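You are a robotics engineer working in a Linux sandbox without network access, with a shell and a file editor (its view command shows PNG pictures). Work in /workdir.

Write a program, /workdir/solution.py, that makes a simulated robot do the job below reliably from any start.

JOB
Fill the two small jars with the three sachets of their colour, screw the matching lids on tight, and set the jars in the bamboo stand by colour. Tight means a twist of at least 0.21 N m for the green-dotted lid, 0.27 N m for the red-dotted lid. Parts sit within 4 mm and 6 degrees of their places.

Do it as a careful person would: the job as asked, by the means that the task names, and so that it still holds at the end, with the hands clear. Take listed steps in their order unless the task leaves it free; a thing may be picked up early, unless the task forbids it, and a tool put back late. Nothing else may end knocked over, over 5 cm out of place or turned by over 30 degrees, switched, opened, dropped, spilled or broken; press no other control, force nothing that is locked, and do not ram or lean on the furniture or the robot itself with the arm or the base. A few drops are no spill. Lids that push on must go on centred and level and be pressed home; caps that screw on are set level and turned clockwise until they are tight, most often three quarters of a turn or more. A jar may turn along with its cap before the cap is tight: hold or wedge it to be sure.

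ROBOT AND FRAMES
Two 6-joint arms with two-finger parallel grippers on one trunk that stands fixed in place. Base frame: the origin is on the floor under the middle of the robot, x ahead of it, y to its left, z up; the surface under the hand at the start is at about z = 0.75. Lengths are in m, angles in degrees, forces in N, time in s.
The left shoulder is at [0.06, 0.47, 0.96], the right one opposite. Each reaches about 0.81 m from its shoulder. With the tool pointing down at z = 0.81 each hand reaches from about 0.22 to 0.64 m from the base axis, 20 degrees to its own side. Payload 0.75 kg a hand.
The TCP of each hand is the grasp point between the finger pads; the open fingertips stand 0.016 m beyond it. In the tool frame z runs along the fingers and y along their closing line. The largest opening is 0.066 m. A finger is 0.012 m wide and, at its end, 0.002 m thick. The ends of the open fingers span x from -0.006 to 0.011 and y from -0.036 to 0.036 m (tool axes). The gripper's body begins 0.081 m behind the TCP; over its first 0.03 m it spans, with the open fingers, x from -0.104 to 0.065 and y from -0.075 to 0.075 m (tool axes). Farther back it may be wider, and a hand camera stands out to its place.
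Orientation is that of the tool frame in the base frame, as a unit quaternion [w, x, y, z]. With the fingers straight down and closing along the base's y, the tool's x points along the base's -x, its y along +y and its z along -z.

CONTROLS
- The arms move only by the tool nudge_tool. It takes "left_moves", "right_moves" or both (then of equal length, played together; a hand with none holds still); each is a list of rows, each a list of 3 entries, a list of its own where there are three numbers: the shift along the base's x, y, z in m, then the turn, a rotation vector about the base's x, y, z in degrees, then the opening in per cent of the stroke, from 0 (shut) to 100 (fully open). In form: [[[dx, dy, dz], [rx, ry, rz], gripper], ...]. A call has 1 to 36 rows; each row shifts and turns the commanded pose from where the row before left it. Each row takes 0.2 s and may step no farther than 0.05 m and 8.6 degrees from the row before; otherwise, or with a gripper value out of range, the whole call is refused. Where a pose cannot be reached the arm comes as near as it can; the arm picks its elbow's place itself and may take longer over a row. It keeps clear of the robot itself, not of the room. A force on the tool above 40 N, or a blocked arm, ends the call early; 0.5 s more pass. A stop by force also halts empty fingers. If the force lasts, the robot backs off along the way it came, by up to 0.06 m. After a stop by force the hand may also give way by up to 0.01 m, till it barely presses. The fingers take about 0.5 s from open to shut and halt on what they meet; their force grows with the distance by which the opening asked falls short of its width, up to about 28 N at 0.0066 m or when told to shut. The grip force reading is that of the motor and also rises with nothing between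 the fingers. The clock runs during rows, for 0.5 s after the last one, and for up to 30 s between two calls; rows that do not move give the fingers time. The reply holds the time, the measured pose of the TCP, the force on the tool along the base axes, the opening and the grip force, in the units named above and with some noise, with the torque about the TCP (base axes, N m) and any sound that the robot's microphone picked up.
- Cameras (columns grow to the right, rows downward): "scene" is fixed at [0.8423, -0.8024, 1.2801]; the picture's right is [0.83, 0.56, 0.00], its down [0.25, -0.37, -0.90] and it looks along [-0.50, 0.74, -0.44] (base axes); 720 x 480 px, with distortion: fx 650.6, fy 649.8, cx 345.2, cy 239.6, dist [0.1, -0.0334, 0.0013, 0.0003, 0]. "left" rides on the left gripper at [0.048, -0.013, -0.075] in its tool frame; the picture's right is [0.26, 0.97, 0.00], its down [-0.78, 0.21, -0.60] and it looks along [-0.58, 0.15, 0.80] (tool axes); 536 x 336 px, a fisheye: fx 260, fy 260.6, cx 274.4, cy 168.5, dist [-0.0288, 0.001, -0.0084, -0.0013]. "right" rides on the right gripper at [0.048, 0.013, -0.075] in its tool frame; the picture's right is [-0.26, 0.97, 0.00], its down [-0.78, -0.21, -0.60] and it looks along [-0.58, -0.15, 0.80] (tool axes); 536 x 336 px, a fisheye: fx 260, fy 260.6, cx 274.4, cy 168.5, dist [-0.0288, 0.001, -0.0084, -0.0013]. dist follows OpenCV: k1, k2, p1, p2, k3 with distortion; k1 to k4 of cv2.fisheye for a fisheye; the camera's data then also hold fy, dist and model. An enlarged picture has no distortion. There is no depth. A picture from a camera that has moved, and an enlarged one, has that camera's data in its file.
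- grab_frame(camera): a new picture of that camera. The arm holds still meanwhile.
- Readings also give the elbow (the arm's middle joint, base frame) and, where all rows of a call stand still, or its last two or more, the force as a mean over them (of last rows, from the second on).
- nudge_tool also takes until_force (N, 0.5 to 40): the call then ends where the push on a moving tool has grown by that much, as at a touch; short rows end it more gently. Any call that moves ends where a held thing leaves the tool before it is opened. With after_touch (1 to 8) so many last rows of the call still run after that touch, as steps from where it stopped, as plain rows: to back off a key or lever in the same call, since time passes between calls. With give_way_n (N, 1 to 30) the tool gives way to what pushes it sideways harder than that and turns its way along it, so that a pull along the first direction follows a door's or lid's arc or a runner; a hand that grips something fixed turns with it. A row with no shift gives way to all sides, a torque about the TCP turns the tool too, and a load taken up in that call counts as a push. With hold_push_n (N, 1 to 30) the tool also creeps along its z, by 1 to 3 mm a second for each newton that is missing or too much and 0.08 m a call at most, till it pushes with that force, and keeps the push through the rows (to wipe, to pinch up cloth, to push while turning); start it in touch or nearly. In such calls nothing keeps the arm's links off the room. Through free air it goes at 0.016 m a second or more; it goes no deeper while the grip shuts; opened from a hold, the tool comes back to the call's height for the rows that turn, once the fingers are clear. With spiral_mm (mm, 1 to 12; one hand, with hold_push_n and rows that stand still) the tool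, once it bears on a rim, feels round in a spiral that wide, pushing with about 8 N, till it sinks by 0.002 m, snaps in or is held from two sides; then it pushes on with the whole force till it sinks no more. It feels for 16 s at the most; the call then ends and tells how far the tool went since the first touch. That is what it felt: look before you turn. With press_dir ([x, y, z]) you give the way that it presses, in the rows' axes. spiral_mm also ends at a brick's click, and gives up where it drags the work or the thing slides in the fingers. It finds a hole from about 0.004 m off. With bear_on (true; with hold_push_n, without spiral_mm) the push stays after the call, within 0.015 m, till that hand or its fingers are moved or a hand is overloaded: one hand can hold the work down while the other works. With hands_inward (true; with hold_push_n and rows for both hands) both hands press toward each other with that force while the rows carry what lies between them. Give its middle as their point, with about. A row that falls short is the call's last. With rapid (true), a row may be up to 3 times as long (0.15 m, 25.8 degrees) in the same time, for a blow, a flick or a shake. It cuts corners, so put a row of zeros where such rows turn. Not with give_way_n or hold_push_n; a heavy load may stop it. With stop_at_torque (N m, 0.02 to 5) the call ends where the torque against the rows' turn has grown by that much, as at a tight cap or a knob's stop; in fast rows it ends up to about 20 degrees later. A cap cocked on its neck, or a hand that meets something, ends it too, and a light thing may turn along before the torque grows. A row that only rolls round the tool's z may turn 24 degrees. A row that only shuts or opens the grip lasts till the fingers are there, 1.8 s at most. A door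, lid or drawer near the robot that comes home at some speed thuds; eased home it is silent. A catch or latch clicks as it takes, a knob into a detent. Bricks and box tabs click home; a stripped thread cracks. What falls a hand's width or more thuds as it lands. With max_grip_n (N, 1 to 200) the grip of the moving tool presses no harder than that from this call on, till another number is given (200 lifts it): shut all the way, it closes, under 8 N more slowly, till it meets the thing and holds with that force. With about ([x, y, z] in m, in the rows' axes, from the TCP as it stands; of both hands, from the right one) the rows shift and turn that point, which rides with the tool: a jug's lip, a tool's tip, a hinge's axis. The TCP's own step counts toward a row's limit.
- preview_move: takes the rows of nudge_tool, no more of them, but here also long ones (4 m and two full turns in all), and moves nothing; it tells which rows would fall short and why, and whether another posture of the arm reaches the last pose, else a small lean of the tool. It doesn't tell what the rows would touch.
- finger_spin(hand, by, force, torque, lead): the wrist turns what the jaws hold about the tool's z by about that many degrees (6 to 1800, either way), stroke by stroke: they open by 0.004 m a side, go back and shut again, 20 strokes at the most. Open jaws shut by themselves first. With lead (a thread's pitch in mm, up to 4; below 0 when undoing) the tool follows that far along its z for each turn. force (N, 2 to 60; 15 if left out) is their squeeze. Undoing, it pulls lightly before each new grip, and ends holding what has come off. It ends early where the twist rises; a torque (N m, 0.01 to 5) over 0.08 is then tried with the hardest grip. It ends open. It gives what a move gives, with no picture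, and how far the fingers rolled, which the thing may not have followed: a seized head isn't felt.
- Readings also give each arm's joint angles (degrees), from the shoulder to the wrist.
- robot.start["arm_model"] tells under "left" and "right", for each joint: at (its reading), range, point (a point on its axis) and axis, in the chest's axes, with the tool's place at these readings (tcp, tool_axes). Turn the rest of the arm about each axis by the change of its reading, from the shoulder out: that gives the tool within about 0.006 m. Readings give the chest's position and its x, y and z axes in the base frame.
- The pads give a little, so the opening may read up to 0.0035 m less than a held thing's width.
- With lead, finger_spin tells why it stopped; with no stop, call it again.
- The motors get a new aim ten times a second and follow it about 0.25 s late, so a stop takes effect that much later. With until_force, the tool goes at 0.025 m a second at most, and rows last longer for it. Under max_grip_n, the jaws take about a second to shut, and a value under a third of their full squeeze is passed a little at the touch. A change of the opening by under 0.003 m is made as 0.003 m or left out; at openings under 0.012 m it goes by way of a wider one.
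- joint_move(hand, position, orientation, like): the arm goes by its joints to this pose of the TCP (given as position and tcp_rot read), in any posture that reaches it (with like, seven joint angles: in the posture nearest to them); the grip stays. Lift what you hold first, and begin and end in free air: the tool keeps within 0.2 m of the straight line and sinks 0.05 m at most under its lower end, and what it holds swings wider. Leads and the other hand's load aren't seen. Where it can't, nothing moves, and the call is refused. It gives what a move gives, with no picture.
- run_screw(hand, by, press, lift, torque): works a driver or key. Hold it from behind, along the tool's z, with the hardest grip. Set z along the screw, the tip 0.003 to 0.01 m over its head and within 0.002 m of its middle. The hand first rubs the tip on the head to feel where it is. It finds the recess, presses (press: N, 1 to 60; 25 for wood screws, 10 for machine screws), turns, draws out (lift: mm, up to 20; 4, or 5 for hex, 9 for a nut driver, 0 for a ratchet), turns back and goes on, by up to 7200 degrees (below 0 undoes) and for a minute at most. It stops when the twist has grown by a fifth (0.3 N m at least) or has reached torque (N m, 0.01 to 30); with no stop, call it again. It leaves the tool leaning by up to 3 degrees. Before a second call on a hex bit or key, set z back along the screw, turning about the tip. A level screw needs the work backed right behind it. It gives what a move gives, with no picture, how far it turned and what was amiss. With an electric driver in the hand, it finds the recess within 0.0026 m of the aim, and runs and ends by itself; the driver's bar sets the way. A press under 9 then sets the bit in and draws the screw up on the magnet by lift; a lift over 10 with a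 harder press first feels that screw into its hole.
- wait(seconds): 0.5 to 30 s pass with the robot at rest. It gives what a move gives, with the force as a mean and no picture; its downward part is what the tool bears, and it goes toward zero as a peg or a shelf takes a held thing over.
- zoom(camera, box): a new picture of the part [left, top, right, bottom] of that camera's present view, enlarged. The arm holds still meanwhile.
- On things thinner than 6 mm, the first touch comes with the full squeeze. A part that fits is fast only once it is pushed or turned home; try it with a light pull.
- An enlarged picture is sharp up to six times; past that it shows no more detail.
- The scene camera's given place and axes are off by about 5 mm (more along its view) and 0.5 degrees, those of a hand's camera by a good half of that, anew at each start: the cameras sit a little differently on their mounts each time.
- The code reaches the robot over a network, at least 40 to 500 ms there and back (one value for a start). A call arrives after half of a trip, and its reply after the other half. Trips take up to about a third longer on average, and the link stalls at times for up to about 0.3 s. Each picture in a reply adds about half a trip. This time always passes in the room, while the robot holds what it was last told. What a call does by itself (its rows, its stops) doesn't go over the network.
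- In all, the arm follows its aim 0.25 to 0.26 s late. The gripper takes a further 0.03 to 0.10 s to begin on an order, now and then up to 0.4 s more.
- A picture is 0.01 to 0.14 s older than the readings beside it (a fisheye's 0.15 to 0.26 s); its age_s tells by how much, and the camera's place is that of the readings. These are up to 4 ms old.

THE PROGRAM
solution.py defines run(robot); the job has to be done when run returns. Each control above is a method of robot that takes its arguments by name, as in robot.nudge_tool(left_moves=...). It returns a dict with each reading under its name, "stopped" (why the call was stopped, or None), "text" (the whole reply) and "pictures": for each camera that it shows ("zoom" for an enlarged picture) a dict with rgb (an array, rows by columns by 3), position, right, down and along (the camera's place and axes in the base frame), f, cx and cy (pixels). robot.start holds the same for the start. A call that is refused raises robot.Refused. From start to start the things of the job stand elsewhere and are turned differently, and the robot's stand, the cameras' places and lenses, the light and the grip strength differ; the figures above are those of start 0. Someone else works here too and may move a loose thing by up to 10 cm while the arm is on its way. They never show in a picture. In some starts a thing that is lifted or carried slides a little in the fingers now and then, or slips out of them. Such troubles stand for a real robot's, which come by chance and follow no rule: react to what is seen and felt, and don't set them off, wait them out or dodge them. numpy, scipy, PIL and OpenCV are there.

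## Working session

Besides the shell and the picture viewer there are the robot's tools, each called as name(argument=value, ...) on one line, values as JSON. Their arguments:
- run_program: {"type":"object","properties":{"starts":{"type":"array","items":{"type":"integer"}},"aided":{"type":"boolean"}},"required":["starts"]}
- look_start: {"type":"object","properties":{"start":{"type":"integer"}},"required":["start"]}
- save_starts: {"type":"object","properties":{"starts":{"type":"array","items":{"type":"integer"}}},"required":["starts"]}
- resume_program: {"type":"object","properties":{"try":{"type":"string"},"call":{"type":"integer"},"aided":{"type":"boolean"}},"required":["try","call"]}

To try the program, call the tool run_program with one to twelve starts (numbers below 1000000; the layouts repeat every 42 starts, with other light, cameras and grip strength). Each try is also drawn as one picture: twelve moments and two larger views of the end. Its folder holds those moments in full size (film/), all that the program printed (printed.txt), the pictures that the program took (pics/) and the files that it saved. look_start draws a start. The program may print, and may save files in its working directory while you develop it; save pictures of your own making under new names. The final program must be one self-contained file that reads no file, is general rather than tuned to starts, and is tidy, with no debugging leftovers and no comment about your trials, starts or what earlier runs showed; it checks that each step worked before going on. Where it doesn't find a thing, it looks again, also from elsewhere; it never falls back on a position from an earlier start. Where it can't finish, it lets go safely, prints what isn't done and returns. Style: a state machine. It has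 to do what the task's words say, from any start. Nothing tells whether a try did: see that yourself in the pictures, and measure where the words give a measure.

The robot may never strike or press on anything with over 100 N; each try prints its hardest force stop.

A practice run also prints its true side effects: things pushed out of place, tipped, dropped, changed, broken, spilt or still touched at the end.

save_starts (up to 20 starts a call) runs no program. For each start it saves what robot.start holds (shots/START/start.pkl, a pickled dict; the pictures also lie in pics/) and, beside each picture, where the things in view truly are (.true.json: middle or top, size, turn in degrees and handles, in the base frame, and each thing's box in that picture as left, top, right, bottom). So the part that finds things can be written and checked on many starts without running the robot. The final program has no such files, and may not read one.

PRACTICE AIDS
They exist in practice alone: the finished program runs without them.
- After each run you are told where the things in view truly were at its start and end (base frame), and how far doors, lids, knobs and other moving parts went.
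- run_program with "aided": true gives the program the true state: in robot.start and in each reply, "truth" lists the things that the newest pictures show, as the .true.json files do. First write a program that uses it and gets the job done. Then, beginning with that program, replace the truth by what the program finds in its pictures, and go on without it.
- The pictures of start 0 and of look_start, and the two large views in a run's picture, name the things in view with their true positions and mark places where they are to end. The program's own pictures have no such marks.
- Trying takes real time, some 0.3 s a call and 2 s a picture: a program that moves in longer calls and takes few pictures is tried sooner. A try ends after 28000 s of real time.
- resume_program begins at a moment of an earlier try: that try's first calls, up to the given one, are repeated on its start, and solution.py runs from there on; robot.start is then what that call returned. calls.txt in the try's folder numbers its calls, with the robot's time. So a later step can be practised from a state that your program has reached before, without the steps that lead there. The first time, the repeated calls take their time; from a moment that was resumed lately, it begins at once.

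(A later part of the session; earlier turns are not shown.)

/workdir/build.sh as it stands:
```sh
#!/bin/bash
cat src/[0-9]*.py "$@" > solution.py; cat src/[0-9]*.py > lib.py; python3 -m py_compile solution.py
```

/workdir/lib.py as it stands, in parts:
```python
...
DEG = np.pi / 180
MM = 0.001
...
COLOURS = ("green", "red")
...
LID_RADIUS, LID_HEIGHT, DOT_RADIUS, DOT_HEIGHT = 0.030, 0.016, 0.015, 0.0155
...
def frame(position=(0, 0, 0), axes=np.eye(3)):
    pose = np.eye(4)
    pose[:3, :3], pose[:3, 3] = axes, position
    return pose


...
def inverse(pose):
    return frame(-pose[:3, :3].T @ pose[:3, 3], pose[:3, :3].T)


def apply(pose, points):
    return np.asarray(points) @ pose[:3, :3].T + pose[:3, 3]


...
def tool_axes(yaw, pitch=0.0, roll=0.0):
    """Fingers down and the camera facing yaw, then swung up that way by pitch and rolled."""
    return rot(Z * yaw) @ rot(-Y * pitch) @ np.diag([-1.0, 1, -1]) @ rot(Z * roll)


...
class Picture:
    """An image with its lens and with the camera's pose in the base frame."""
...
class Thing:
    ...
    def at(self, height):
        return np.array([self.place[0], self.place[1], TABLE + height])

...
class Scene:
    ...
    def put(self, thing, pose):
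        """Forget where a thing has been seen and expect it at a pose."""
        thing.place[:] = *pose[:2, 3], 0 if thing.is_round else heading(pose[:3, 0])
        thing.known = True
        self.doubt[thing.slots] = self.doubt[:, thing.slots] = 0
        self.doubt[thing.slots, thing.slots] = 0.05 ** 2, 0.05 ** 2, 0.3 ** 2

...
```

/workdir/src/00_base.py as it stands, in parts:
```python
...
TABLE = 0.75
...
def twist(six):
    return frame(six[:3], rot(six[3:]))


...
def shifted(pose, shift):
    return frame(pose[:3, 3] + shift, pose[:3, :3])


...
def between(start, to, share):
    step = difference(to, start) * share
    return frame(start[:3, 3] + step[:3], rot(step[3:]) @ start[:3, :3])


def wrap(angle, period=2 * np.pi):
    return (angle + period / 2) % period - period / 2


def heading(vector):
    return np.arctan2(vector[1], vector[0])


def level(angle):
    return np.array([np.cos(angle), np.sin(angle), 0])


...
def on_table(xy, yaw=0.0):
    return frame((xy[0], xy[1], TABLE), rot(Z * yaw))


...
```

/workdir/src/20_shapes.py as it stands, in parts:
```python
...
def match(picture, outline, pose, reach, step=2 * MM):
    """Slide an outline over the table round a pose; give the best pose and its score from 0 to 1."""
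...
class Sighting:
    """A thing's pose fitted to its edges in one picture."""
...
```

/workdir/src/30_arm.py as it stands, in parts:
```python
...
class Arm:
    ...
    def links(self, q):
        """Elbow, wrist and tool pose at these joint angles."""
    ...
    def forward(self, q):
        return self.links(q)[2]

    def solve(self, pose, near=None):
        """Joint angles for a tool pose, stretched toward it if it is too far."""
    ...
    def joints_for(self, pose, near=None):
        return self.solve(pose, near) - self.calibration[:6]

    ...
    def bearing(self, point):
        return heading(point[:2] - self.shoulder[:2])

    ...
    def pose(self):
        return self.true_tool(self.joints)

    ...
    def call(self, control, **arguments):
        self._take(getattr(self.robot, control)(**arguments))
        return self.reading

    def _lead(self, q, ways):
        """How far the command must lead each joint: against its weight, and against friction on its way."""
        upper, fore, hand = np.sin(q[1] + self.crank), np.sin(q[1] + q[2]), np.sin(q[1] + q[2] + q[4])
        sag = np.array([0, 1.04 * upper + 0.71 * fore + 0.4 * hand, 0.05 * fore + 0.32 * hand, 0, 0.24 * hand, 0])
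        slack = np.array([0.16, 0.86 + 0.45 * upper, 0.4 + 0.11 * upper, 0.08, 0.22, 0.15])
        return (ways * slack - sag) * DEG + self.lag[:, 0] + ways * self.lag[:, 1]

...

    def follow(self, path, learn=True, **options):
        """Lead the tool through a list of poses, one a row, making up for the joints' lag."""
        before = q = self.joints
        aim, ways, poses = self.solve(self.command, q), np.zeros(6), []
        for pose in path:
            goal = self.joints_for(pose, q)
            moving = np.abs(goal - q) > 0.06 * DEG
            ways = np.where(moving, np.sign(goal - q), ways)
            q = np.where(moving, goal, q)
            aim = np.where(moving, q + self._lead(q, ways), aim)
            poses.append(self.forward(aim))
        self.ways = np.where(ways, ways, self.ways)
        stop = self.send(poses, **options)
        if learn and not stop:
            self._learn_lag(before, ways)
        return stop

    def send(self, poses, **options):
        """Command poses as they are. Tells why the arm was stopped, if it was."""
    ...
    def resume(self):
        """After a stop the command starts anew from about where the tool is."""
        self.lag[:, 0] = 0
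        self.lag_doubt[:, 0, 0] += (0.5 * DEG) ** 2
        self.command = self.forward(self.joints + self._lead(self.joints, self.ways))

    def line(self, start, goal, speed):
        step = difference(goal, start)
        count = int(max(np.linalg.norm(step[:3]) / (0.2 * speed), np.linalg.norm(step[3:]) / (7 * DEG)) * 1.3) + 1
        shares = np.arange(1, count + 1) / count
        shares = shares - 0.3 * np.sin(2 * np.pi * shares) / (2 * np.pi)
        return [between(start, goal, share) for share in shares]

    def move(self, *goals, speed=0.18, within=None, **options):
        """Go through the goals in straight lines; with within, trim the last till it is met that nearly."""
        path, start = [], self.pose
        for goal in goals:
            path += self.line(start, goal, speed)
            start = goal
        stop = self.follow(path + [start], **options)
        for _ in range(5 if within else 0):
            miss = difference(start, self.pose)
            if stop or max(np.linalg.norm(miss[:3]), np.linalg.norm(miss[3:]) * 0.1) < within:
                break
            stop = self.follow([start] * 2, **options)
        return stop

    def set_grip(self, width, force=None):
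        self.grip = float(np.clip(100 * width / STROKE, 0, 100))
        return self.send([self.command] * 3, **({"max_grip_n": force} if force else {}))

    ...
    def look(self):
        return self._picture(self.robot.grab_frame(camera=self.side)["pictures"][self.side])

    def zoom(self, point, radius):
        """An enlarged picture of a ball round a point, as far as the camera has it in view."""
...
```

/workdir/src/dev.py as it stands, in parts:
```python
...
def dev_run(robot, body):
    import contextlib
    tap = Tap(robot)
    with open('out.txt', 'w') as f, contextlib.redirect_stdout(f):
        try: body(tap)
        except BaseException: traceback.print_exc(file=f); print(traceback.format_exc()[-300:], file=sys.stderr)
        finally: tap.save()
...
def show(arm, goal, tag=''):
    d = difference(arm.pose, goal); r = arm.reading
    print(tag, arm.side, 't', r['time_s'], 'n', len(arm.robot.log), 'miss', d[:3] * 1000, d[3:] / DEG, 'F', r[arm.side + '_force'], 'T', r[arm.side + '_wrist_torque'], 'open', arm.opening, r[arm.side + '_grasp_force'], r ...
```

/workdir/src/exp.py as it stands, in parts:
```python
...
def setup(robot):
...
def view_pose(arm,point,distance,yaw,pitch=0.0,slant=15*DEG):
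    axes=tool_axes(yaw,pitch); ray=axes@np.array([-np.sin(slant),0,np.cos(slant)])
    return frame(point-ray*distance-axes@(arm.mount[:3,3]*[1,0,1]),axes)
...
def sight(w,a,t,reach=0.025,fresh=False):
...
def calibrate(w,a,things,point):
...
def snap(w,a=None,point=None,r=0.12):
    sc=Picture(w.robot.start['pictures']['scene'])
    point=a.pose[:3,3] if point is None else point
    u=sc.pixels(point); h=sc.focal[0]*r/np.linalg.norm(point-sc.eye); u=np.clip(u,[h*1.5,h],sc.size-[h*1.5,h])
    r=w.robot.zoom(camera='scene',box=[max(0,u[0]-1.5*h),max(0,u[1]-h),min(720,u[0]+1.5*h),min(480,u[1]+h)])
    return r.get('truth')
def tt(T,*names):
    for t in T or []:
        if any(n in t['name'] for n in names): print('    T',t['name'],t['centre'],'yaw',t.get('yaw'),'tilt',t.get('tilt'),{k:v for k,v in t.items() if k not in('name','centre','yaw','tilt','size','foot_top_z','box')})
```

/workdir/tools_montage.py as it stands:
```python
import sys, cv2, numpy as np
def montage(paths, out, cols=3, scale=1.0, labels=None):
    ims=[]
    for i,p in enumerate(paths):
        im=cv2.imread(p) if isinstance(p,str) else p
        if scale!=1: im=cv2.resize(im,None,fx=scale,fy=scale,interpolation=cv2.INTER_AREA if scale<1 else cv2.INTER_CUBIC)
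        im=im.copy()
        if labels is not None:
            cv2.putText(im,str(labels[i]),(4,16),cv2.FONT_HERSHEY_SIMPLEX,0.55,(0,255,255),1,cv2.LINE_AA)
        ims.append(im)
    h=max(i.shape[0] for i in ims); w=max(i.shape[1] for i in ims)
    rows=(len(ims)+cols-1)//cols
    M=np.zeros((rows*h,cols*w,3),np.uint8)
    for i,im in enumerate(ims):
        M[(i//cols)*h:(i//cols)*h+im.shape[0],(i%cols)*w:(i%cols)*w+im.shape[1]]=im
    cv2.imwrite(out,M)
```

View /workdir/runs/007_start2/film.png

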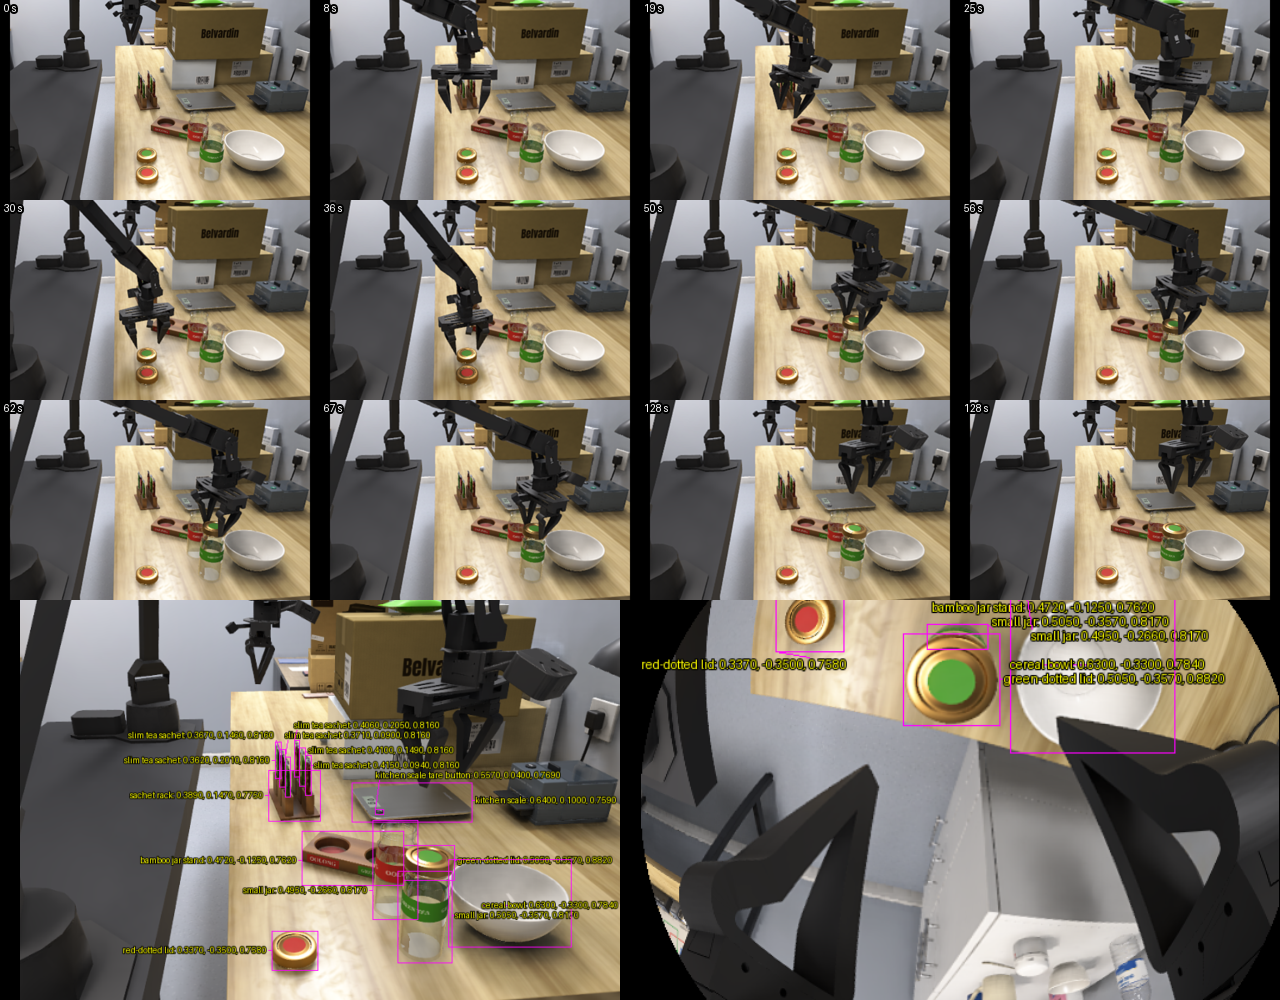

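```bash
cd /workdir && cat runs/007_start2/calls.txt | tail -12 | cut -c1-250; python3 -c "
from tools_montage import montage
import glob
f=sorted(glob.glob('runs/007_start2/pics/*.png'))[-14:]
montage(f,'tmp/a.png',5,0.7,[x[-14:] for x in f])"
```

```text
52 63.1 s nudge_tool
53 64.5 s nudge_tool
54 66.1 s nudge_tool
55 66.3 s zoom
56 66.8 s zoom
57 120.7 s finger_spin
58 120.9 s zoom
59 121.3 s grab_frame
60 125.6 s finger_spin
61 125.8 s zoom
62 127.7 s nudge_tool
63 127.9 s zoom
```

View /workdir/tmp/a.png

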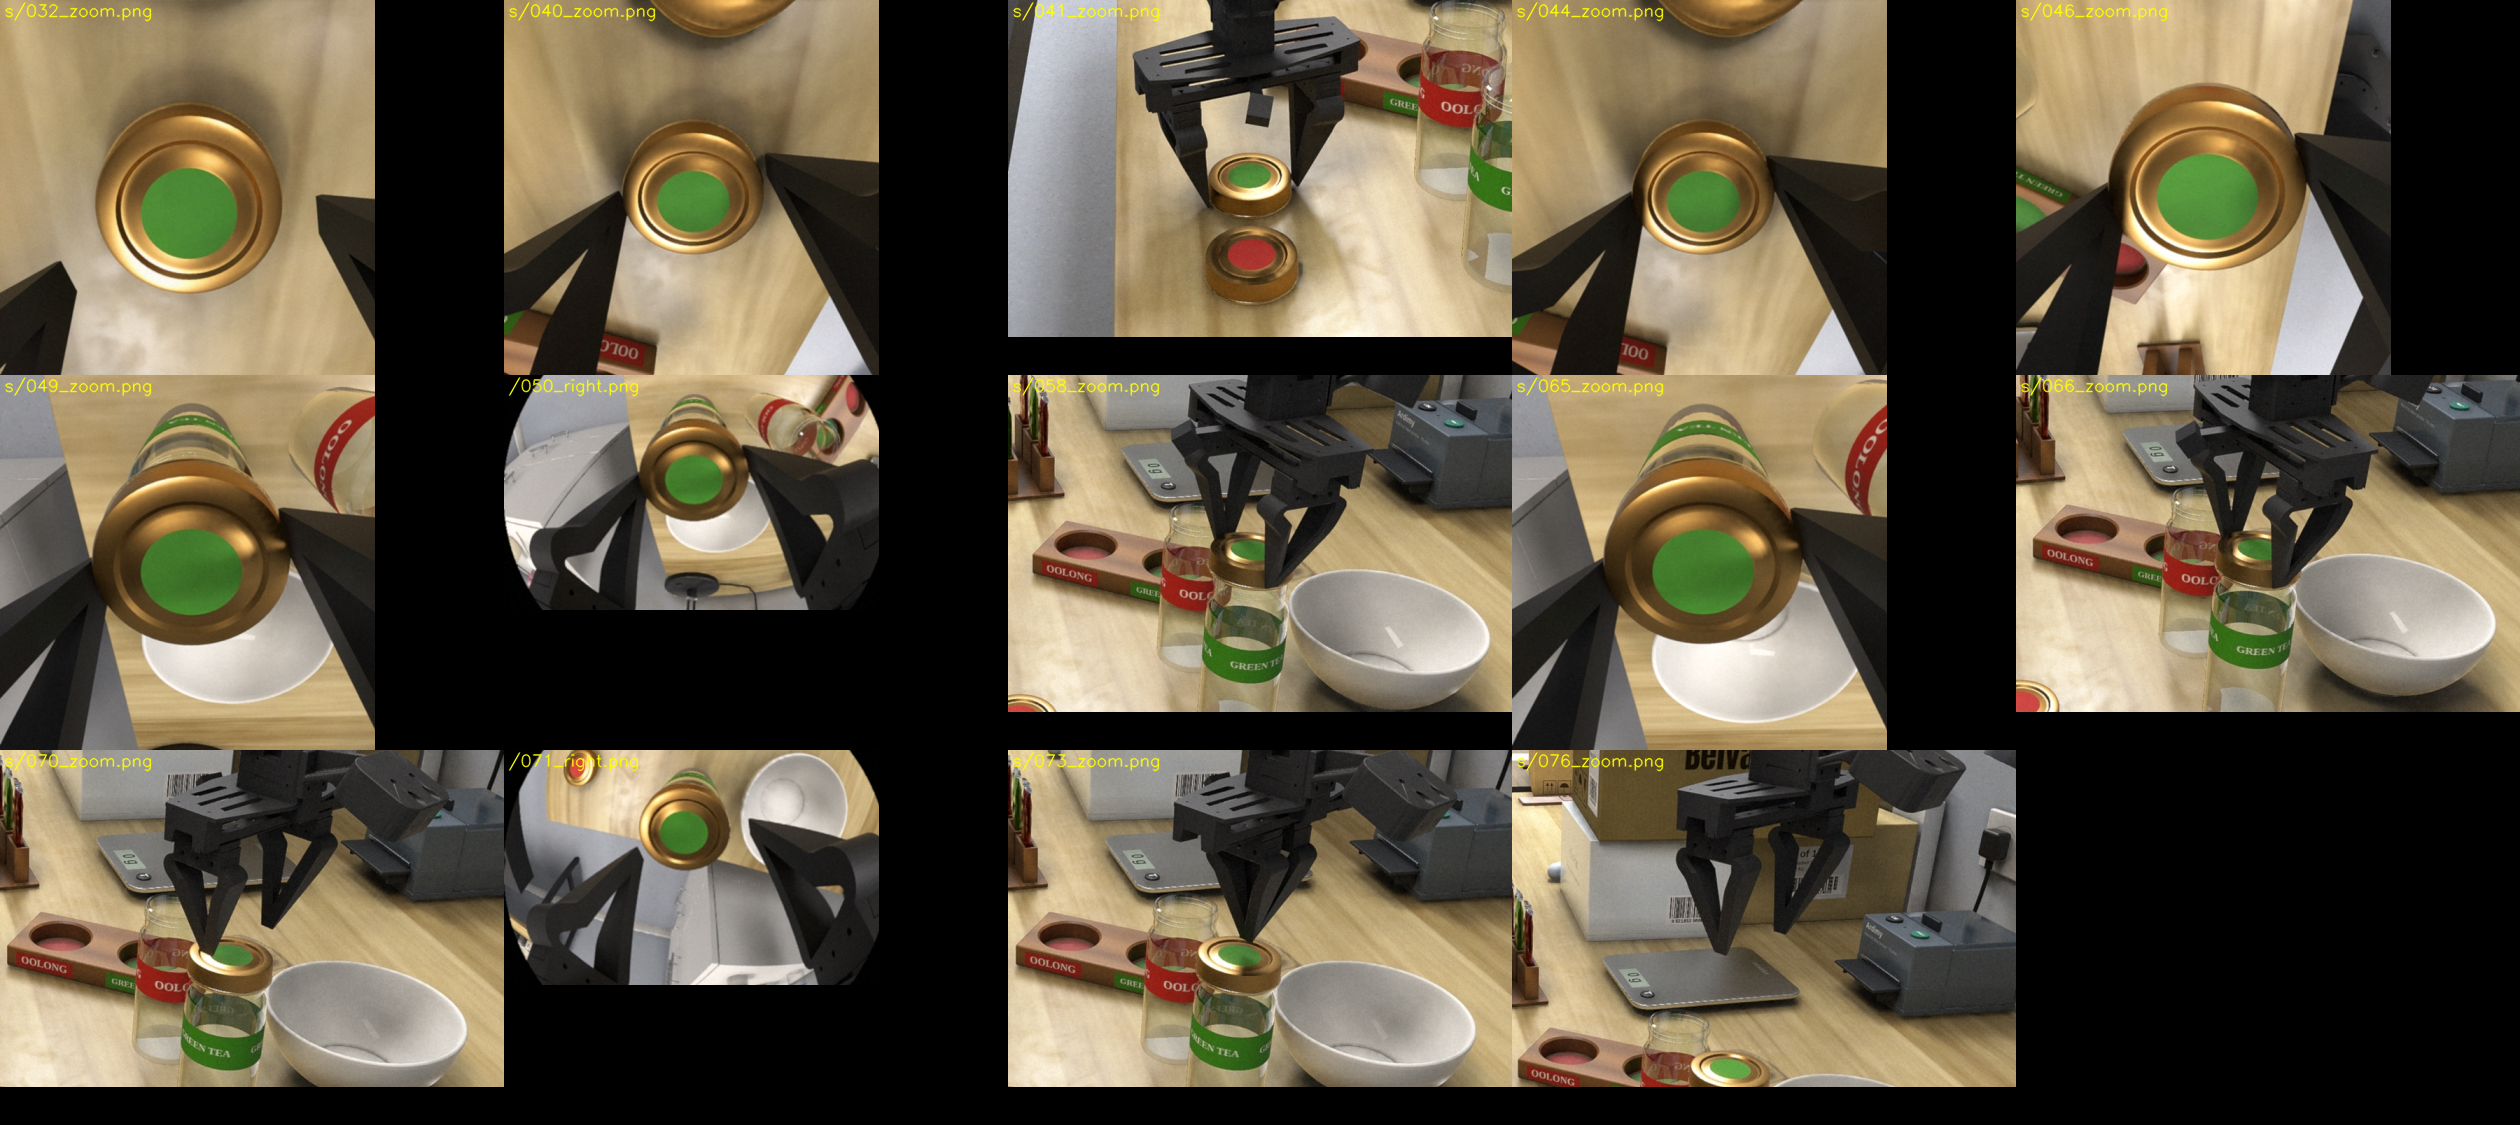

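```bash
cd /workdir
python3 - <<'EOF'
s=open('/workdir/src/30_arm.py').read()
s=s.replace("""        self.lag[:, 0] = 0
        self.lag_doubt[:, 0, 0] += (0.5 * DEG) ** 2
        self.command = self.forward(self.joints + self._lead(self.joints, self.ways))
""","""        self.lag[:, 0] = 0
        self.lag_doubt[:, 0, 0] += (0.3 * DEG) ** 2
        self.command = self.forward(self.joints)
""")
open('/workdir/src/30_arm.py','w').write(s)
EOF
cat >> src/exp.py <<'EOF'
def fix_jars(w):
    R=w.R; p=R.look(); sc=0
    for c,o in(('green','red'),('red','green')):
        sc+=match(p,w.jars[c].outline,w.jars[c].pose,0.02)[1]-match(p,w.jars[o].outline,w.jars[c].pose,0.02)[1]
    if sc<0:
        a,b=w.jars['green'].pose,w.jars['red'].pose; w.scene.put(w.jars['green'],b); w.scene.put(w.jars['red'],a)
def see_jar(w,a,jar):
    b=a.bearing(jar.at(0))
    for dy in(0,40):
        g=view_pose(a,jar.at(0.08),0.24,b+dy*DEG,10*DEG,25*DEG); a.move(g); sight(w,a,jar)
def pick_lid(w,lid,yaw):
    R=w.R
    g=frame(lid.at(0.17),tool_axes(yaw)); R.move(g); sight(w,R,lid)
    g=frame(lid.at(0.06),tool_axes(yaw)); R.move(g,within=MM); sight(w,R,lid,0.008,True)
    g=frame(lid.at(0.04),tool_axes(yaw)); R.move(g,within=0.8*MM,speed=0.05)
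    g=frame(lid.at(0.0205),tool_axes(yaw)); R.move(g,within=0.8*MM,speed=0.03)
    R.set_grip(0); show(R,g,'shut')
    g=frame(lid.at(0.17),tool_axes(yaw)); R.move(g); show(R,g,'lifted')
def held(w,lid):
    R=w.R; p=R.zoom(apply(R.pose,[0,0,0.005]),0.045); s=Sighting(p,lid.outline,R.pose@frame([0,0,0.02],np.diag([-1.,1,-1])),(0.005,)*3+(0.1,0.1,0.001),(25,10,4)); h=inverse(R.pose)@s.pose
    print('held cover',s.cover,'dot',apply(h,Z*DOT_HEIGHT)*1000,'axis',h[:3,2]/DEG); return h
def state(w,lid,jar):
    T=snap(w,None,jar.at(0.1),0.08) or []; out=''
    for t in T:
        if lid.name.split()[0] in t['name'] or (t['name']=='small jar' and np.linalg.norm(np.array(t['centre'][:2])-jar.place[:2])<0.04): out+=' %s %s y%d t%d'%(t['name'][-3:],[round(1000*x) for x in t['centre']],t['yaw'],t['tilt'])
    return out
EOF
cat > body.py <<'EOF'
def body(robot):
    w=setup(robot); R=w.R
    mid=(w.lids['red'].at(0)+w.lids['green'].at(0))/2
    calibrate(w,R,[*w.lids.values(),w.stand],mid); fix_jars(w)
    c=min(COLOURS,key=lambda c:np.linalg.norm(w.jars[c].at(0)-R.shoulder)); lid,jar=w.lids[c],w.jars[c]
    see_jar(w,R,jar)
    pick_lid(w,lid,R.bearing(lid.at(0))+70*DEG); held(w,lid)
    yaw=R.bearing(jar.at(0))+150*DEG
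    g=frame(jar.at(0.17),tool_axes(yaw)); R.move(g,within=MM); show(R,g); h=held(w,lid)
    g=frame(jar.at(0.160),tool_axes(yaw)); R.move(g,within=0.7*MM,speed=0.03); show(R,g)
    g=frame(jar.at(0.146),tool_axes(yaw)); R.move(g,speed=0.02,learn=False); show(R,g); print(state(w,lid,jar))
    P=[8,15,25][int(round(w.stand.place[0]*1000))%3]; P=20
    for k in range(5):
        if k:
            R.call('nudge_tool',right_moves=[[[0,0,0],[0,0,0],100]]*3+[[[0,0,0],[0,0,15],100]]*20); show(R,g,'back'); print(state(w,lid,jar))
            R.call('nudge_tool',right_moves=[[[0,0,0],[0,0,0],0]]*3); show(R,g,'shut')
        for i in range(10):
            r=R.call('nudge_tool',right_moves=[[[0,0,0],[0,0,-7.5],0]]*4,hold_push_n=P); show(R,g,'turn %d'%i); print('      ',state(w,lid,jar),r.get('sound',''),[k for k in r if k not in robot.start])
            if r['stopped'] or r['right_wrist_torque'][2]>0.6: return
        if k==1: break
def run(robot): dev_run(robot,body)
EOF
./build.sh src/dev.py src/exp.py body.py
```

```text
(no output)
```

run_program(starts=[2], aided=true)

```text
start 2: the program ran to its end; ended at 111 s after 93 calls; force stops 0; side effects: tj jar green is still touched; picture: runs/008_start2/film.png
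truly, at the start (base frame, m): bamboo jar stand middle [0.472, -0.125, 0.762], turned 147.0 degrees; small jar middle [0.501, -0.362, 0.817], turned 7.0 degrees; slim tea sachet middle [0.362, 0.201, 0.816], turned -85.0 degrees; slim tea sachet middle [0.371, 0.09, 0.816], turned -85.0 degrees; slim tea sachet middle [0.41, 0.149, 0.816], turned -85.0 degrees; small jar middle [0.495, -0.266, 0.817], turned 0.0 degrees; slim tea sachet middle [0.367, 0.146, 0.816], turned -85.0 degrees; slim tea sachet middle [0.406, 0.205, 0.816], turned -85.0 degrees; slim tea sachet middle [0.415, 0.094, 0.816], turned -85.0 degrees; green-dotted lid middle [0.345, -0.265, 0.758], turned -90.0 degrees; red-dotted lid middle [0.337, -0.35, 0.758], turned -96.0 degrees; sachet rack middle [0.389, 0.147, 0.775], turned -85.0 degrees; kitchen scale tare button middle [0.557, 0.04, 0.769], slid to -0.0 (shut 0.0, open 0.002); kitchen scale middle [0.64, 0.1, 0.759], turned -87.0 degrees
truly, at the end (base frame, m): bamboo jar stand middle [0.472, -0.125, 0.762], turned 147.0 degrees; small jar middle [0.528, -0.313, 0.779], turned -29.0 degrees; slim tea sachet middle [0.362, 0.201, 0.816], turned -85.0 degrees; slim tea sachet middle [0.371, 0.09, 0.816], turned -85.0 degrees; slim tea sachet middle [0.41, 0.149, 0.816], turned -85.0 degrees; small jar middle [0.485, -0.263, 0.817], turned 3.0 degrees; slim tea sachet middle [0.367, 0.146, 0.816], turned -85.0 degrees; slim tea sachet middle [0.406, 0.205, 0.816], turned -85.0 degrees; slim tea sachet middle [0.415, 0.094, 0.816], turned -85.0 degrees; green-dotted lid middle [0.559, -0.256, 0.779], turned -27.0 degrees; red-dotted lid middle [0.337, -0.35, 0.758], turned -96.0 degrees; cereal bowl middle [0.634, -0.332, 0.784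], turned -91.0 degrees; sachet rack middle [0.389, 0.147, 0.775], turned -85.0 degrees; kitchen scale tare button middle [0.557, 0.04, 0.769], slid to -0.0 (shut 0.0, open 0.002); kitchen scale middle [0.64, 0.1, 0.759], turned -87.0 degrees
truly, parts that move: kitchen scale tare button slides from 0 (shut) to 2 (open) mm: -0 at the start, -0 to -0 on the way, -0 at the end
```

```bash
cd /workdir && sed -n '/^lifted/,$p' runs/008_start2/out.txt | cut -c1-260
```

```text
lifted right t 48.3 n 39 miss [-2.48 -1.57 -1.58] [-0.01  0.03  0.06] F [0.5, 0.3, -6.7] T [0.15, -0.32, 0.01] open 0.0583 26.2 
held cover 1.0 dot [0.21 0.71 5.15] axis [ -0.54  -0.37 -57.29]
 right t 52.0 n 41 miss [-0.06  0.43  0.87] [-0.01 -0.05  0.02] F [-13.9, -1.3, -2.5] T [0.05, -0.37, -0.07] open 0.0586 25.9 
held cover 1.0 dot [0.14 0.53 5.58] axis [  0.18  -0.05 -57.3 ]
 right t 59.9 n 48 miss [0.55 0.12 0.35] [ 0.02 -0.05 -0.25] F [-1.7, -0.4, 2.1] T [0.06, -0.32, -0.05] open 0.0586 26.3 
 right t 61.9 n 49 miss [0.79 0.37 0.85] [-0.08 -0.13 -0.15] F [6.4, 1.2, 7.9] T [-0.06, 0.5, 0.01] open 0.0586 26.1 
 jar [503, -362, 817] y7 t1 lid [502, -362, 884] y-32 t1
turn 0 right t 63.9 n 51 miss [ 3.28  1.02 -1.12] [  0.99  -2.54 -29.37] F [5.1, -0.2, 21.0] T [-0.2, 0.52, 0.1] open 0.0586 26.0 
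        jar [505, -360, 817] y0 t0 lid [505, -360, 883] y-61 t0  ["right joints allow a turn about the tool's z of"]
turn 1 right t 65.9 n 53 miss [ 3.37  2.31 -2.48] [  1.99  -3.62 -59.18] F [2.7, -0.5, 23.1] T [-0.15, 0.54, 0.08] open 0.0589 26.2 
        jar [505, -359, 817] y-3 t0 lid [505, -359, 883] y-91 t0  ["right joints allow a turn about the tool's z of"]
turn 2 right t 67.9 n 55 miss [ 4.34  2.76 -3.44] [  2.6   -4.77 -89.06] F [2.7, 0.8, 23.3] T [-0.03, 0.61, 0.11] open 0.0592 26.0 
        jar [505, -359, 817] y-4 t0 lid [506, -359, 882] y-121 t0  ["right joints allow a turn about the tool's z of"]
turn 3 right t 69.9 n 57 miss [ 3.97  3.16 -4.18] [   3.91   -5.48 -119.04] F [-11.0, -2.9, 16.7] T [0.01, -0.29, 0.02] open 0.0592 26.3 
        jar [505, -359, 817] y-4 t0 lid [505, -359, 882] y-151 t0  ["right joints allow a turn about the tool's z of"]
turn 4 right t 71.9 n 59 miss [ 4.21  3.26 -7.84] [   5.44   -6.2  -149.05] F [-12.7, -2.3, 19.4] T [0.18, 0.03, 0.06] open 0.0589 26.1 
        jar [505, -359, 817] y-4 t0 lid [505, -359, 882] y178 t0  ["right joints allow a turn about the tool's z of"]
turn 5 right t 74.4 n 61 miss [  4.01   7.75 -18.23] [   5.39   -5.92 -178.62] F [-12.1, 0.4, 17.5] T [0.28, -0.21, 0.26] open 0.0561 25.0 
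        jar [504, -354, 817] y-21 t0 lid [504, -354, 882] y146 t0  ["right joints allow a turn about the tool's z of"]
turn 6 right t 76.4 n 63 miss [  6.9   10.84 -20.07] [ -5.59   3.57 151.83] F [-9.8, 1.3, 18.4] T [0.2, -0.3, 0.21] open 0.0558 24.4 
        jar [508, -350, 817] y-49 t0 lid [508, -350, 882] y116 t0  ["right joints allow a turn about the tool's z of"]
turn 7 right t 78.4 n 65 miss [  8.69  -1.05 -19.95] [ -5.12   2.83 121.45] F [-11.2, -5.1, 25.9] T [-0.31, 0.28, 0.27] open 0.0558 24.4 
        jar [511, -362, 817] y-79 t1 lid [509, -362, 882] y86 t1  ["right joints allow a turn about the tool's z of"]
turn 8 right t 80.4 n 67 miss [  4.36  -0.66 -20.23] [-2.96  1.78 91.73] F [-17.9, -5.8, 29.7] T [0.02, 0.61, 0.38] open 0.0561 25.5 
        jar [505, -363, 818] y-109 t2 lid [506, -361, 882] y54 t2  ["right joints allow a turn about the tool's z of"]
turn 9 right t 82.4 n 69 miss [  2.79   6.64 -19.77] [-0.81  0.44 61.5 ] F [-12.2, -0.9, 26.4] T [0.33, 0.41, 0.31] open 0.0558 24.8 
        jar [502, -356, 818] y-139 t4 lid [505, -353, 883] y21 t4  ["right joints allow a turn about the tool's z of"]
back right t 88.2 n 71 miss [ -2.75   1.36 -48.09] [-0.04  0.73  0.16] F [-5.4, -0.3, -0.7] T [-0.03, -0.19, 0.01] open 0.066 0.0 
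 lid [555, -264, 780] y-29 t90
shut right t 90.4 n 73 miss [ -2.55   1.35 -47.09] [-0.04  0.74  0.49] F [-0.2, -0.9, -0.3] T [0.02, 0.25, -0.06] open 0.0 19.9 
turn 0 right t 92.0 n 74 miss [  1.62   1.55 -63.22] [  0.55  -1.06 -29.39] F [2.9, 0.4, 4.5] T [-0.03, 0.36, -0.05] open 0.0 21.0 
        lid [555, -264, 780] y-29 t90  ["right joints allow a turn about the tool's z of"]
turn 1 right t 94.0 n 76 miss [  8.57  -1.45 -71.37] [  1.96  -4.01 -59.08] F [3.8, -2.8, 21.9] T [-0.05, 0.5, 0.04] open 0.0 20.5 
        lid [557, -265, 779] y-27 t90  ["right joints allow a turn about the tool's z of"]
turn 2 right t 96.1 n 78 miss [  9.89  -2.22 -71.4 ] [  2.94  -4.82 -89.3 ] F [2.6, -4.5, 21.2] T [-0.1, 0.46, 0.0] open 0.0 20.5 
        lid [558, -265, 780] y-27 t90  ["right joints allow a turn about the tool's z of"]
turn 3 right t 98.0 n 80 miss [ 11.67  -3.16 -71.98] [   4.39   -6.1  -119.06] F [-2.8, -6.1, 19.2] T [-0.06, -0.13, 0.05] open 0.0 20.6 
        lid [556, -265, 780] y-27 t90  ["right joints allow a turn about the tool's z of"]
turn 4 right t 100.1 n 82 miss [ 12.64  -5.89 -71.82] [   5.52   -7.16 -148.88] F [-9.2, -11.0, 21.7] T [-0.03, -0.13, 0.09] open 0.0 20.2 
        lid [555, -264, 780] y-26 t89  ["right joints allow a turn about the tool's z of"]
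turn 5 right t 102.1 n 84 miss [ 13.11  -9.48 -71.84] [   7.29   -7.77 -178.72] F [-14.6, -13.2, 26.2] T [0.01, -0.04, 0.11] open 0.0 20.9 
        lid [555, -263, 780] y-26 t89  ["right joints allow a turn about the tool's z of"]
turn 6 right t 104.1 n 86 miss [ 12.54 -10.29 -72.08] [ -6.11   6.   150.67] F [-15.1, -12.8, 25.6] T [-0.08, -0.15, 0.26] open 0.0 20.5 
        lid [556, -261, 780] y-26 t89  ["right joints allow a turn about the tool's z of"]
turn 7 right t 106.1 n 88 miss [ 12.54  -8.61 -72.75] [ -4.8    3.78 120.75] F [-11.5, -11.2, 24.3] T [-0.1, -0.22, 0.21] open 0.0 20.5 
        lid [558, -257, 779] y-27 t90  ["right joints allow a turn about the tool's z of"]
turn 8 right t 108.1 n 90 miss [ 12.48  -9.86 -73.93] [-3.78  1.96 90.47] F [-8.1, -10.5, 23.3] T [-0.14, -0.09, 0.14] open 0.0 20.2 
        lid [558, -257, 779] y-28 t90  ["right joints allow a turn about the tool's z of"]
turn 9 right t 110.1 n 92 miss [ 13.49  -9.64 -75.32] [-2.58  0.35 60.85] F [-0.9, -9.0, 24.2] T [-0.5, 0.43, 0.21] open 0.0 20.6 
        lid [559, -256, 779] y-27 t90  ["right joints allow a turn about the tool's z of"]
```

```bash
cd /workdir
python3 - <<'EOF'
s=open('/workdir/src/30_arm.py').read()
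s=s.replace('''    def follow(self, path, learn=True, **options):
        """Lead the tool through a list of poses, one a row, making up for the joints' lag."""
        before = q = self.joints
        aim, ways, poses = self.solve(self.command, q), np.zeros(6), []
        for pose in path:
            goal = self.joints_for(pose, q)
''','''    def follow(self, path, learn=True, **options):
        """Lead the arm through a list of joint angles, one a row, making up for the joints' lag."""
        before = q = self.joints
        aim, ways, poses = self.solve(self.command, q), np.zeros(6), []
        for goal in path:
''')
s=s.replace('''        path, start = [], self.pose
        for goal in goals:
            path += self.line(start, goal, speed)
            start = goal
        stop = self.follow(path + [start], **options)
''','''        path, start = [self.joints], self.pose
        for goal in goals:
            for pose in self.line(start, goal, speed):
                path.append(self.joints_for(pose, path[-1]))
            start = goal
        stop = self.follow(path[1:] + path[-1:], **options)
''')
s=s.replace("stop = self.follow([start] * 2, **options)","stop = self.follow(path[-1:] * 2, **options)")
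s=s.replace('''    def set_grip(''','''    def swing(self, goal):
        """Go to a pose by turning all joints evenly."""
        start, end = self.joints, self.joints_for(goal)
        count = int(np.abs((end - start) * [2, 2, 1.5, 1, 1, 1]).max() / (5 * DEG)) + 2
        return self.follow([start + (end - start) * share for share in eased(count)] + [end])

    def set_grip(''')
s=s.replace('''        shares = np.arange(1, count + 1) / count
        shares = shares - 0.3 * np.sin(2 * np.pi * shares) / (2 * np.pi)
        return [between(start, goal, share) for share in shares]''','''        return [between(start, goal, share) for share in eased(count)]''')
open('/workdir/src/30_arm.py','w').write(s)
s=open('/workdir/src/00_base.py').read()
s=s.replace('''def wrap(''','''def eased(count):
    """Shares of a way, in steps that are shorter at both ends."""
    shares = np.arange(1, count + 1) / count
    return shares - 0.3 * np.sin(2 * np.pi * shares) / (2 * np.pi)


def wrap(''')
open('/workdir/src/00_base.py','w').write(s)
EOF
cat >> src/exp.py <<'EOF'
def carry_jar(w,jar,spot,pitch=0.0):
    R=w.R; ax=tool_axes(R.bearing(jar.at(0)),pitch)
    R.move(frame(jar.at(0.19),ax),within=MM); R.move(frame(jar.at(0.16),ax),within=MM,speed=0.05)
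    g=frame(jar.at(0.131),ax); R.move(g,within=MM,speed=0.04); R.set_grip(0); show(R,g,'jar shut'); snap(w,R); R.look()
    R.move(frame(jar.at(0.30),ax)); show(R,g,'up'); ax=tool_axes(R.bearing(np.array(spot)),pitch)
    R.move(frame((*spot,TABLE+0.30),ax),frame((*spot,TABLE+0.145),ax),within=MM); tt(snap(w,R),'jar')
    g=frame((*spot,TABLE+0.130),ax); R.move(g,speed=0.02,learn=False); show(R,g,'down'); R.set_grip(0.066); R.move(shifted(g,Z*0.08),speed=0.08)
    w.scene.put(jar,on_table(spot)); tt(snap(w,R),'jar')
EOF
cat > body.py <<'EOF'
def body(robot):
    w=setup(robot); R=w.R; L=w.L
    L.move(frame((0.3,0.3,1.05),tool_axes(0)))
    mid=(w.lids['red'].at(0)+w.lids['green'].at(0))/2
    calibrate(w,R,[*w.lids.values(),w.stand],mid); fix_jars(w)
    eye=Picture(robot.start['pictures']['scene']).eye; P=np.array([0.40,-0.3,0.95]); h=heading(eye-P); shots=[]
    for yaw,pitch in((h+90*DEG,0),(h+180*DEG,0)):
        R.move(frame(P,tool_axes(wrap(yaw),pitch)),within=MM); snap(w,R,P+Z*0.1,0.16); shots.append((len(robot.log),R.pose,R.links(R.joints)))
    pickle.dump(shots,open('shots.pkl','wb'))
    c='red'; lid,jar=w.lids[c],w.jars[c]
    R.move(frame((0.3,-0.35,1.02),tool_axes(0)))
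    calibrate(w,L,[w.stand],np.array([0.36,0.0,0.76]))
    L.move(frame((0.3,0.25,1.05),tool_axes(0)))
    see_jar(w,R,jar)
    spot=(0.36,-0.08); carry_jar(w,jar,spot); see_jar(w,R,jar)
    R.move(frame((0.3,-0.35,1.0),tool_axes(0)))
    yaw=-45*DEG; ax=tool_axes(yaw,88*DEG)
    g=frame(jar.at(0.2)-level(yaw)*0.1,ax); print(L.joints/DEG,L.joints_for(g)/DEG); L.swing(g); show(L,g,'swung'); print(L.joints/DEG)
    g=frame(jar.at(0.09)-level(yaw)*0.1,ax); L.move(g,within=MM); show(L,g); print(L.joints/DEG); L.look(); snap(w,L,r=0.2); sight(w,L,jar)
    g=frame(jar.at(0.09)-level(yaw)*0.06,ax); L.move(g,within=MM); show(L,g); L.look(); sight(w,L,jar,0.01)
    g=frame(jar.at(0.09)-level(yaw)*0.004,ax); L.move(g,within=MM,speed=0.04); show(L,g); L.look(); print(state(w,lid,jar))
    L.set_grip(0); show(L,g,'hold'); print(state(w,lid,jar)); L.look()
    see_jar(w,R,jar)
    pick_lid(w,lid,R.bearing(lid.at(0))+0*DEG); held(w,lid)
    yaw=(-45+100)*DEG
    g=frame(jar.at(0.17),tool_axes(yaw)); R.move(shifted(g,Z*0.03),g,within=MM); show(R,g); h=held(w,lid); snap(w,R,r=0.2); L.look()
    g=frame(jar.at(0.160),tool_axes(yaw)); R.move(g,within=0.7*MM,speed=0.03); show(R,g)
    g=frame(jar.at(0.1445),tool_axes(yaw)); R.move(g,speed=0.02,learn=False); show(R,g); print(state(w,lid,jar)); L.look()
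    for k in range(3):
        if k:
            R.set_grip(0.066); R.send([R.command@twist([0,0,0,0,0,-90*DEG]),R.command@twist([0,0,0,0,0,-170*DEG])]); show(R,g,'back'); print(state(w,lid,jar)); R.set_grip(0); show(R,g,'shut')
        for i in range(17):
            R.send([R.command@twist([0,0,0.00008,0,0,10*DEG])]); r=R.reading
            print(k,i,'roll %.1f cmd %.1f'%(R.joints[5]/DEG,R.solve(R.command,R.joints)[5]/DEG),'TR',r['right_wrist_torque'],'TL',r['left_wrist_torque'],'F',r['right_force'],r['left_force'],R.opening,R.pose[:3,3]*1000,state(w,lid,jar),[(k,r[k]) for k in r if k not in robot.start],r['stopped'] or '')
def run(robot): dev_run(robot,body)
EOF
./build.sh src/dev.py src/exp.py body.py
```

```text
(no output)
```

run_program(starts=[2], aided=true)

```text
start 2: the program ran to its end; ended at 293 s after 246 calls; force stops 0; side effects: tj jar red/cap is still touched; picture: runs/009_start2/film.png
truly, at the start (base frame, m): bamboo jar stand middle [0.472, -0.125, 0.762], turned 147.0 degrees; small jar middle [0.501, -0.362, 0.817], turned 7.0 degrees; slim tea sachet middle [0.362, 0.201, 0.816], turned -85.0 degrees; slim tea sachet middle [0.371, 0.09, 0.816], turned -85.0 degrees; slim tea sachet middle [0.41, 0.149, 0.816], turned -85.0 degrees; small jar middle [0.495, -0.266, 0.817], turned 0.0 degrees; slim tea sachet middle [0.367, 0.146, 0.816], turned -85.0 degrees; slim tea sachet middle [0.406, 0.205, 0.816], turned -85.0 degrees; slim tea sachet middle [0.415, 0.094, 0.816], turned -85.0 degrees; green-dotted lid middle [0.345, -0.265, 0.758], turned -90.0 degrees; red-dotted lid middle [0.337, -0.35, 0.758], turned -96.0 degrees; sachet rack middle [0.389, 0.147, 0.775], turned -85.0 degrees; kitchen scale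 tare button middle [0.557, 0.04, 0.769], slid to -0.0 (shut 0.0, open 0.002); kitchen scale middle [0.64, 0.1, 0.759], turned -87.0 degrees
truly, at the end (base frame, m): bamboo jar stand middle [0.472, -0.125, 0.762], turned 147.0 degrees; small jar middle [0.501, -0.362, 0.817], turned 7.0 degrees; slim tea sachet middle [0.362, 0.201, 0.816], turned -85.0 degrees; slim tea sachet middle [0.371, 0.09, 0.816], turned -85.0 degrees; slim tea sachet middle [0.41, 0.149, 0.816], turned -85.0 degrees; small jar middle [0.354, -0.071, 0.818], turned 23.0 degrees; slim tea sachet middle [0.367, 0.146, 0.816], turned -85.0 degrees; slim tea sachet middle [0.406, 0.205, 0.816], turned -85.0 degrees; slim tea sachet middle [0.415, 0.094, 0.816], turned -85.0 degrees; green-dotted lid middle [0.345, -0.265, 0.758], turned -90.0 degrees; red-dotted lid middle [0.357, -0.074, 0.883], turned 167.0 degrees; sachet rack middle [0.389, 0.147, 0.775], turned -85.0 degrees; kitchen scale tare button middle [0.557, 0.04, 0.769], slid to -0.0 (shut 0.0, open 0.002); kitchen scale middle [0.64, 0.1, 0.759], turned -87.0 degrees; cereal bowl middle [0.63, -0.33, 0.784], turned -90.0 degrees
truly, parts that move: kitchen scale tare button slides from 0 (shut) to 2 (open) mm: -0 at the start, -0 to -0 on the way, -0 at the end
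```

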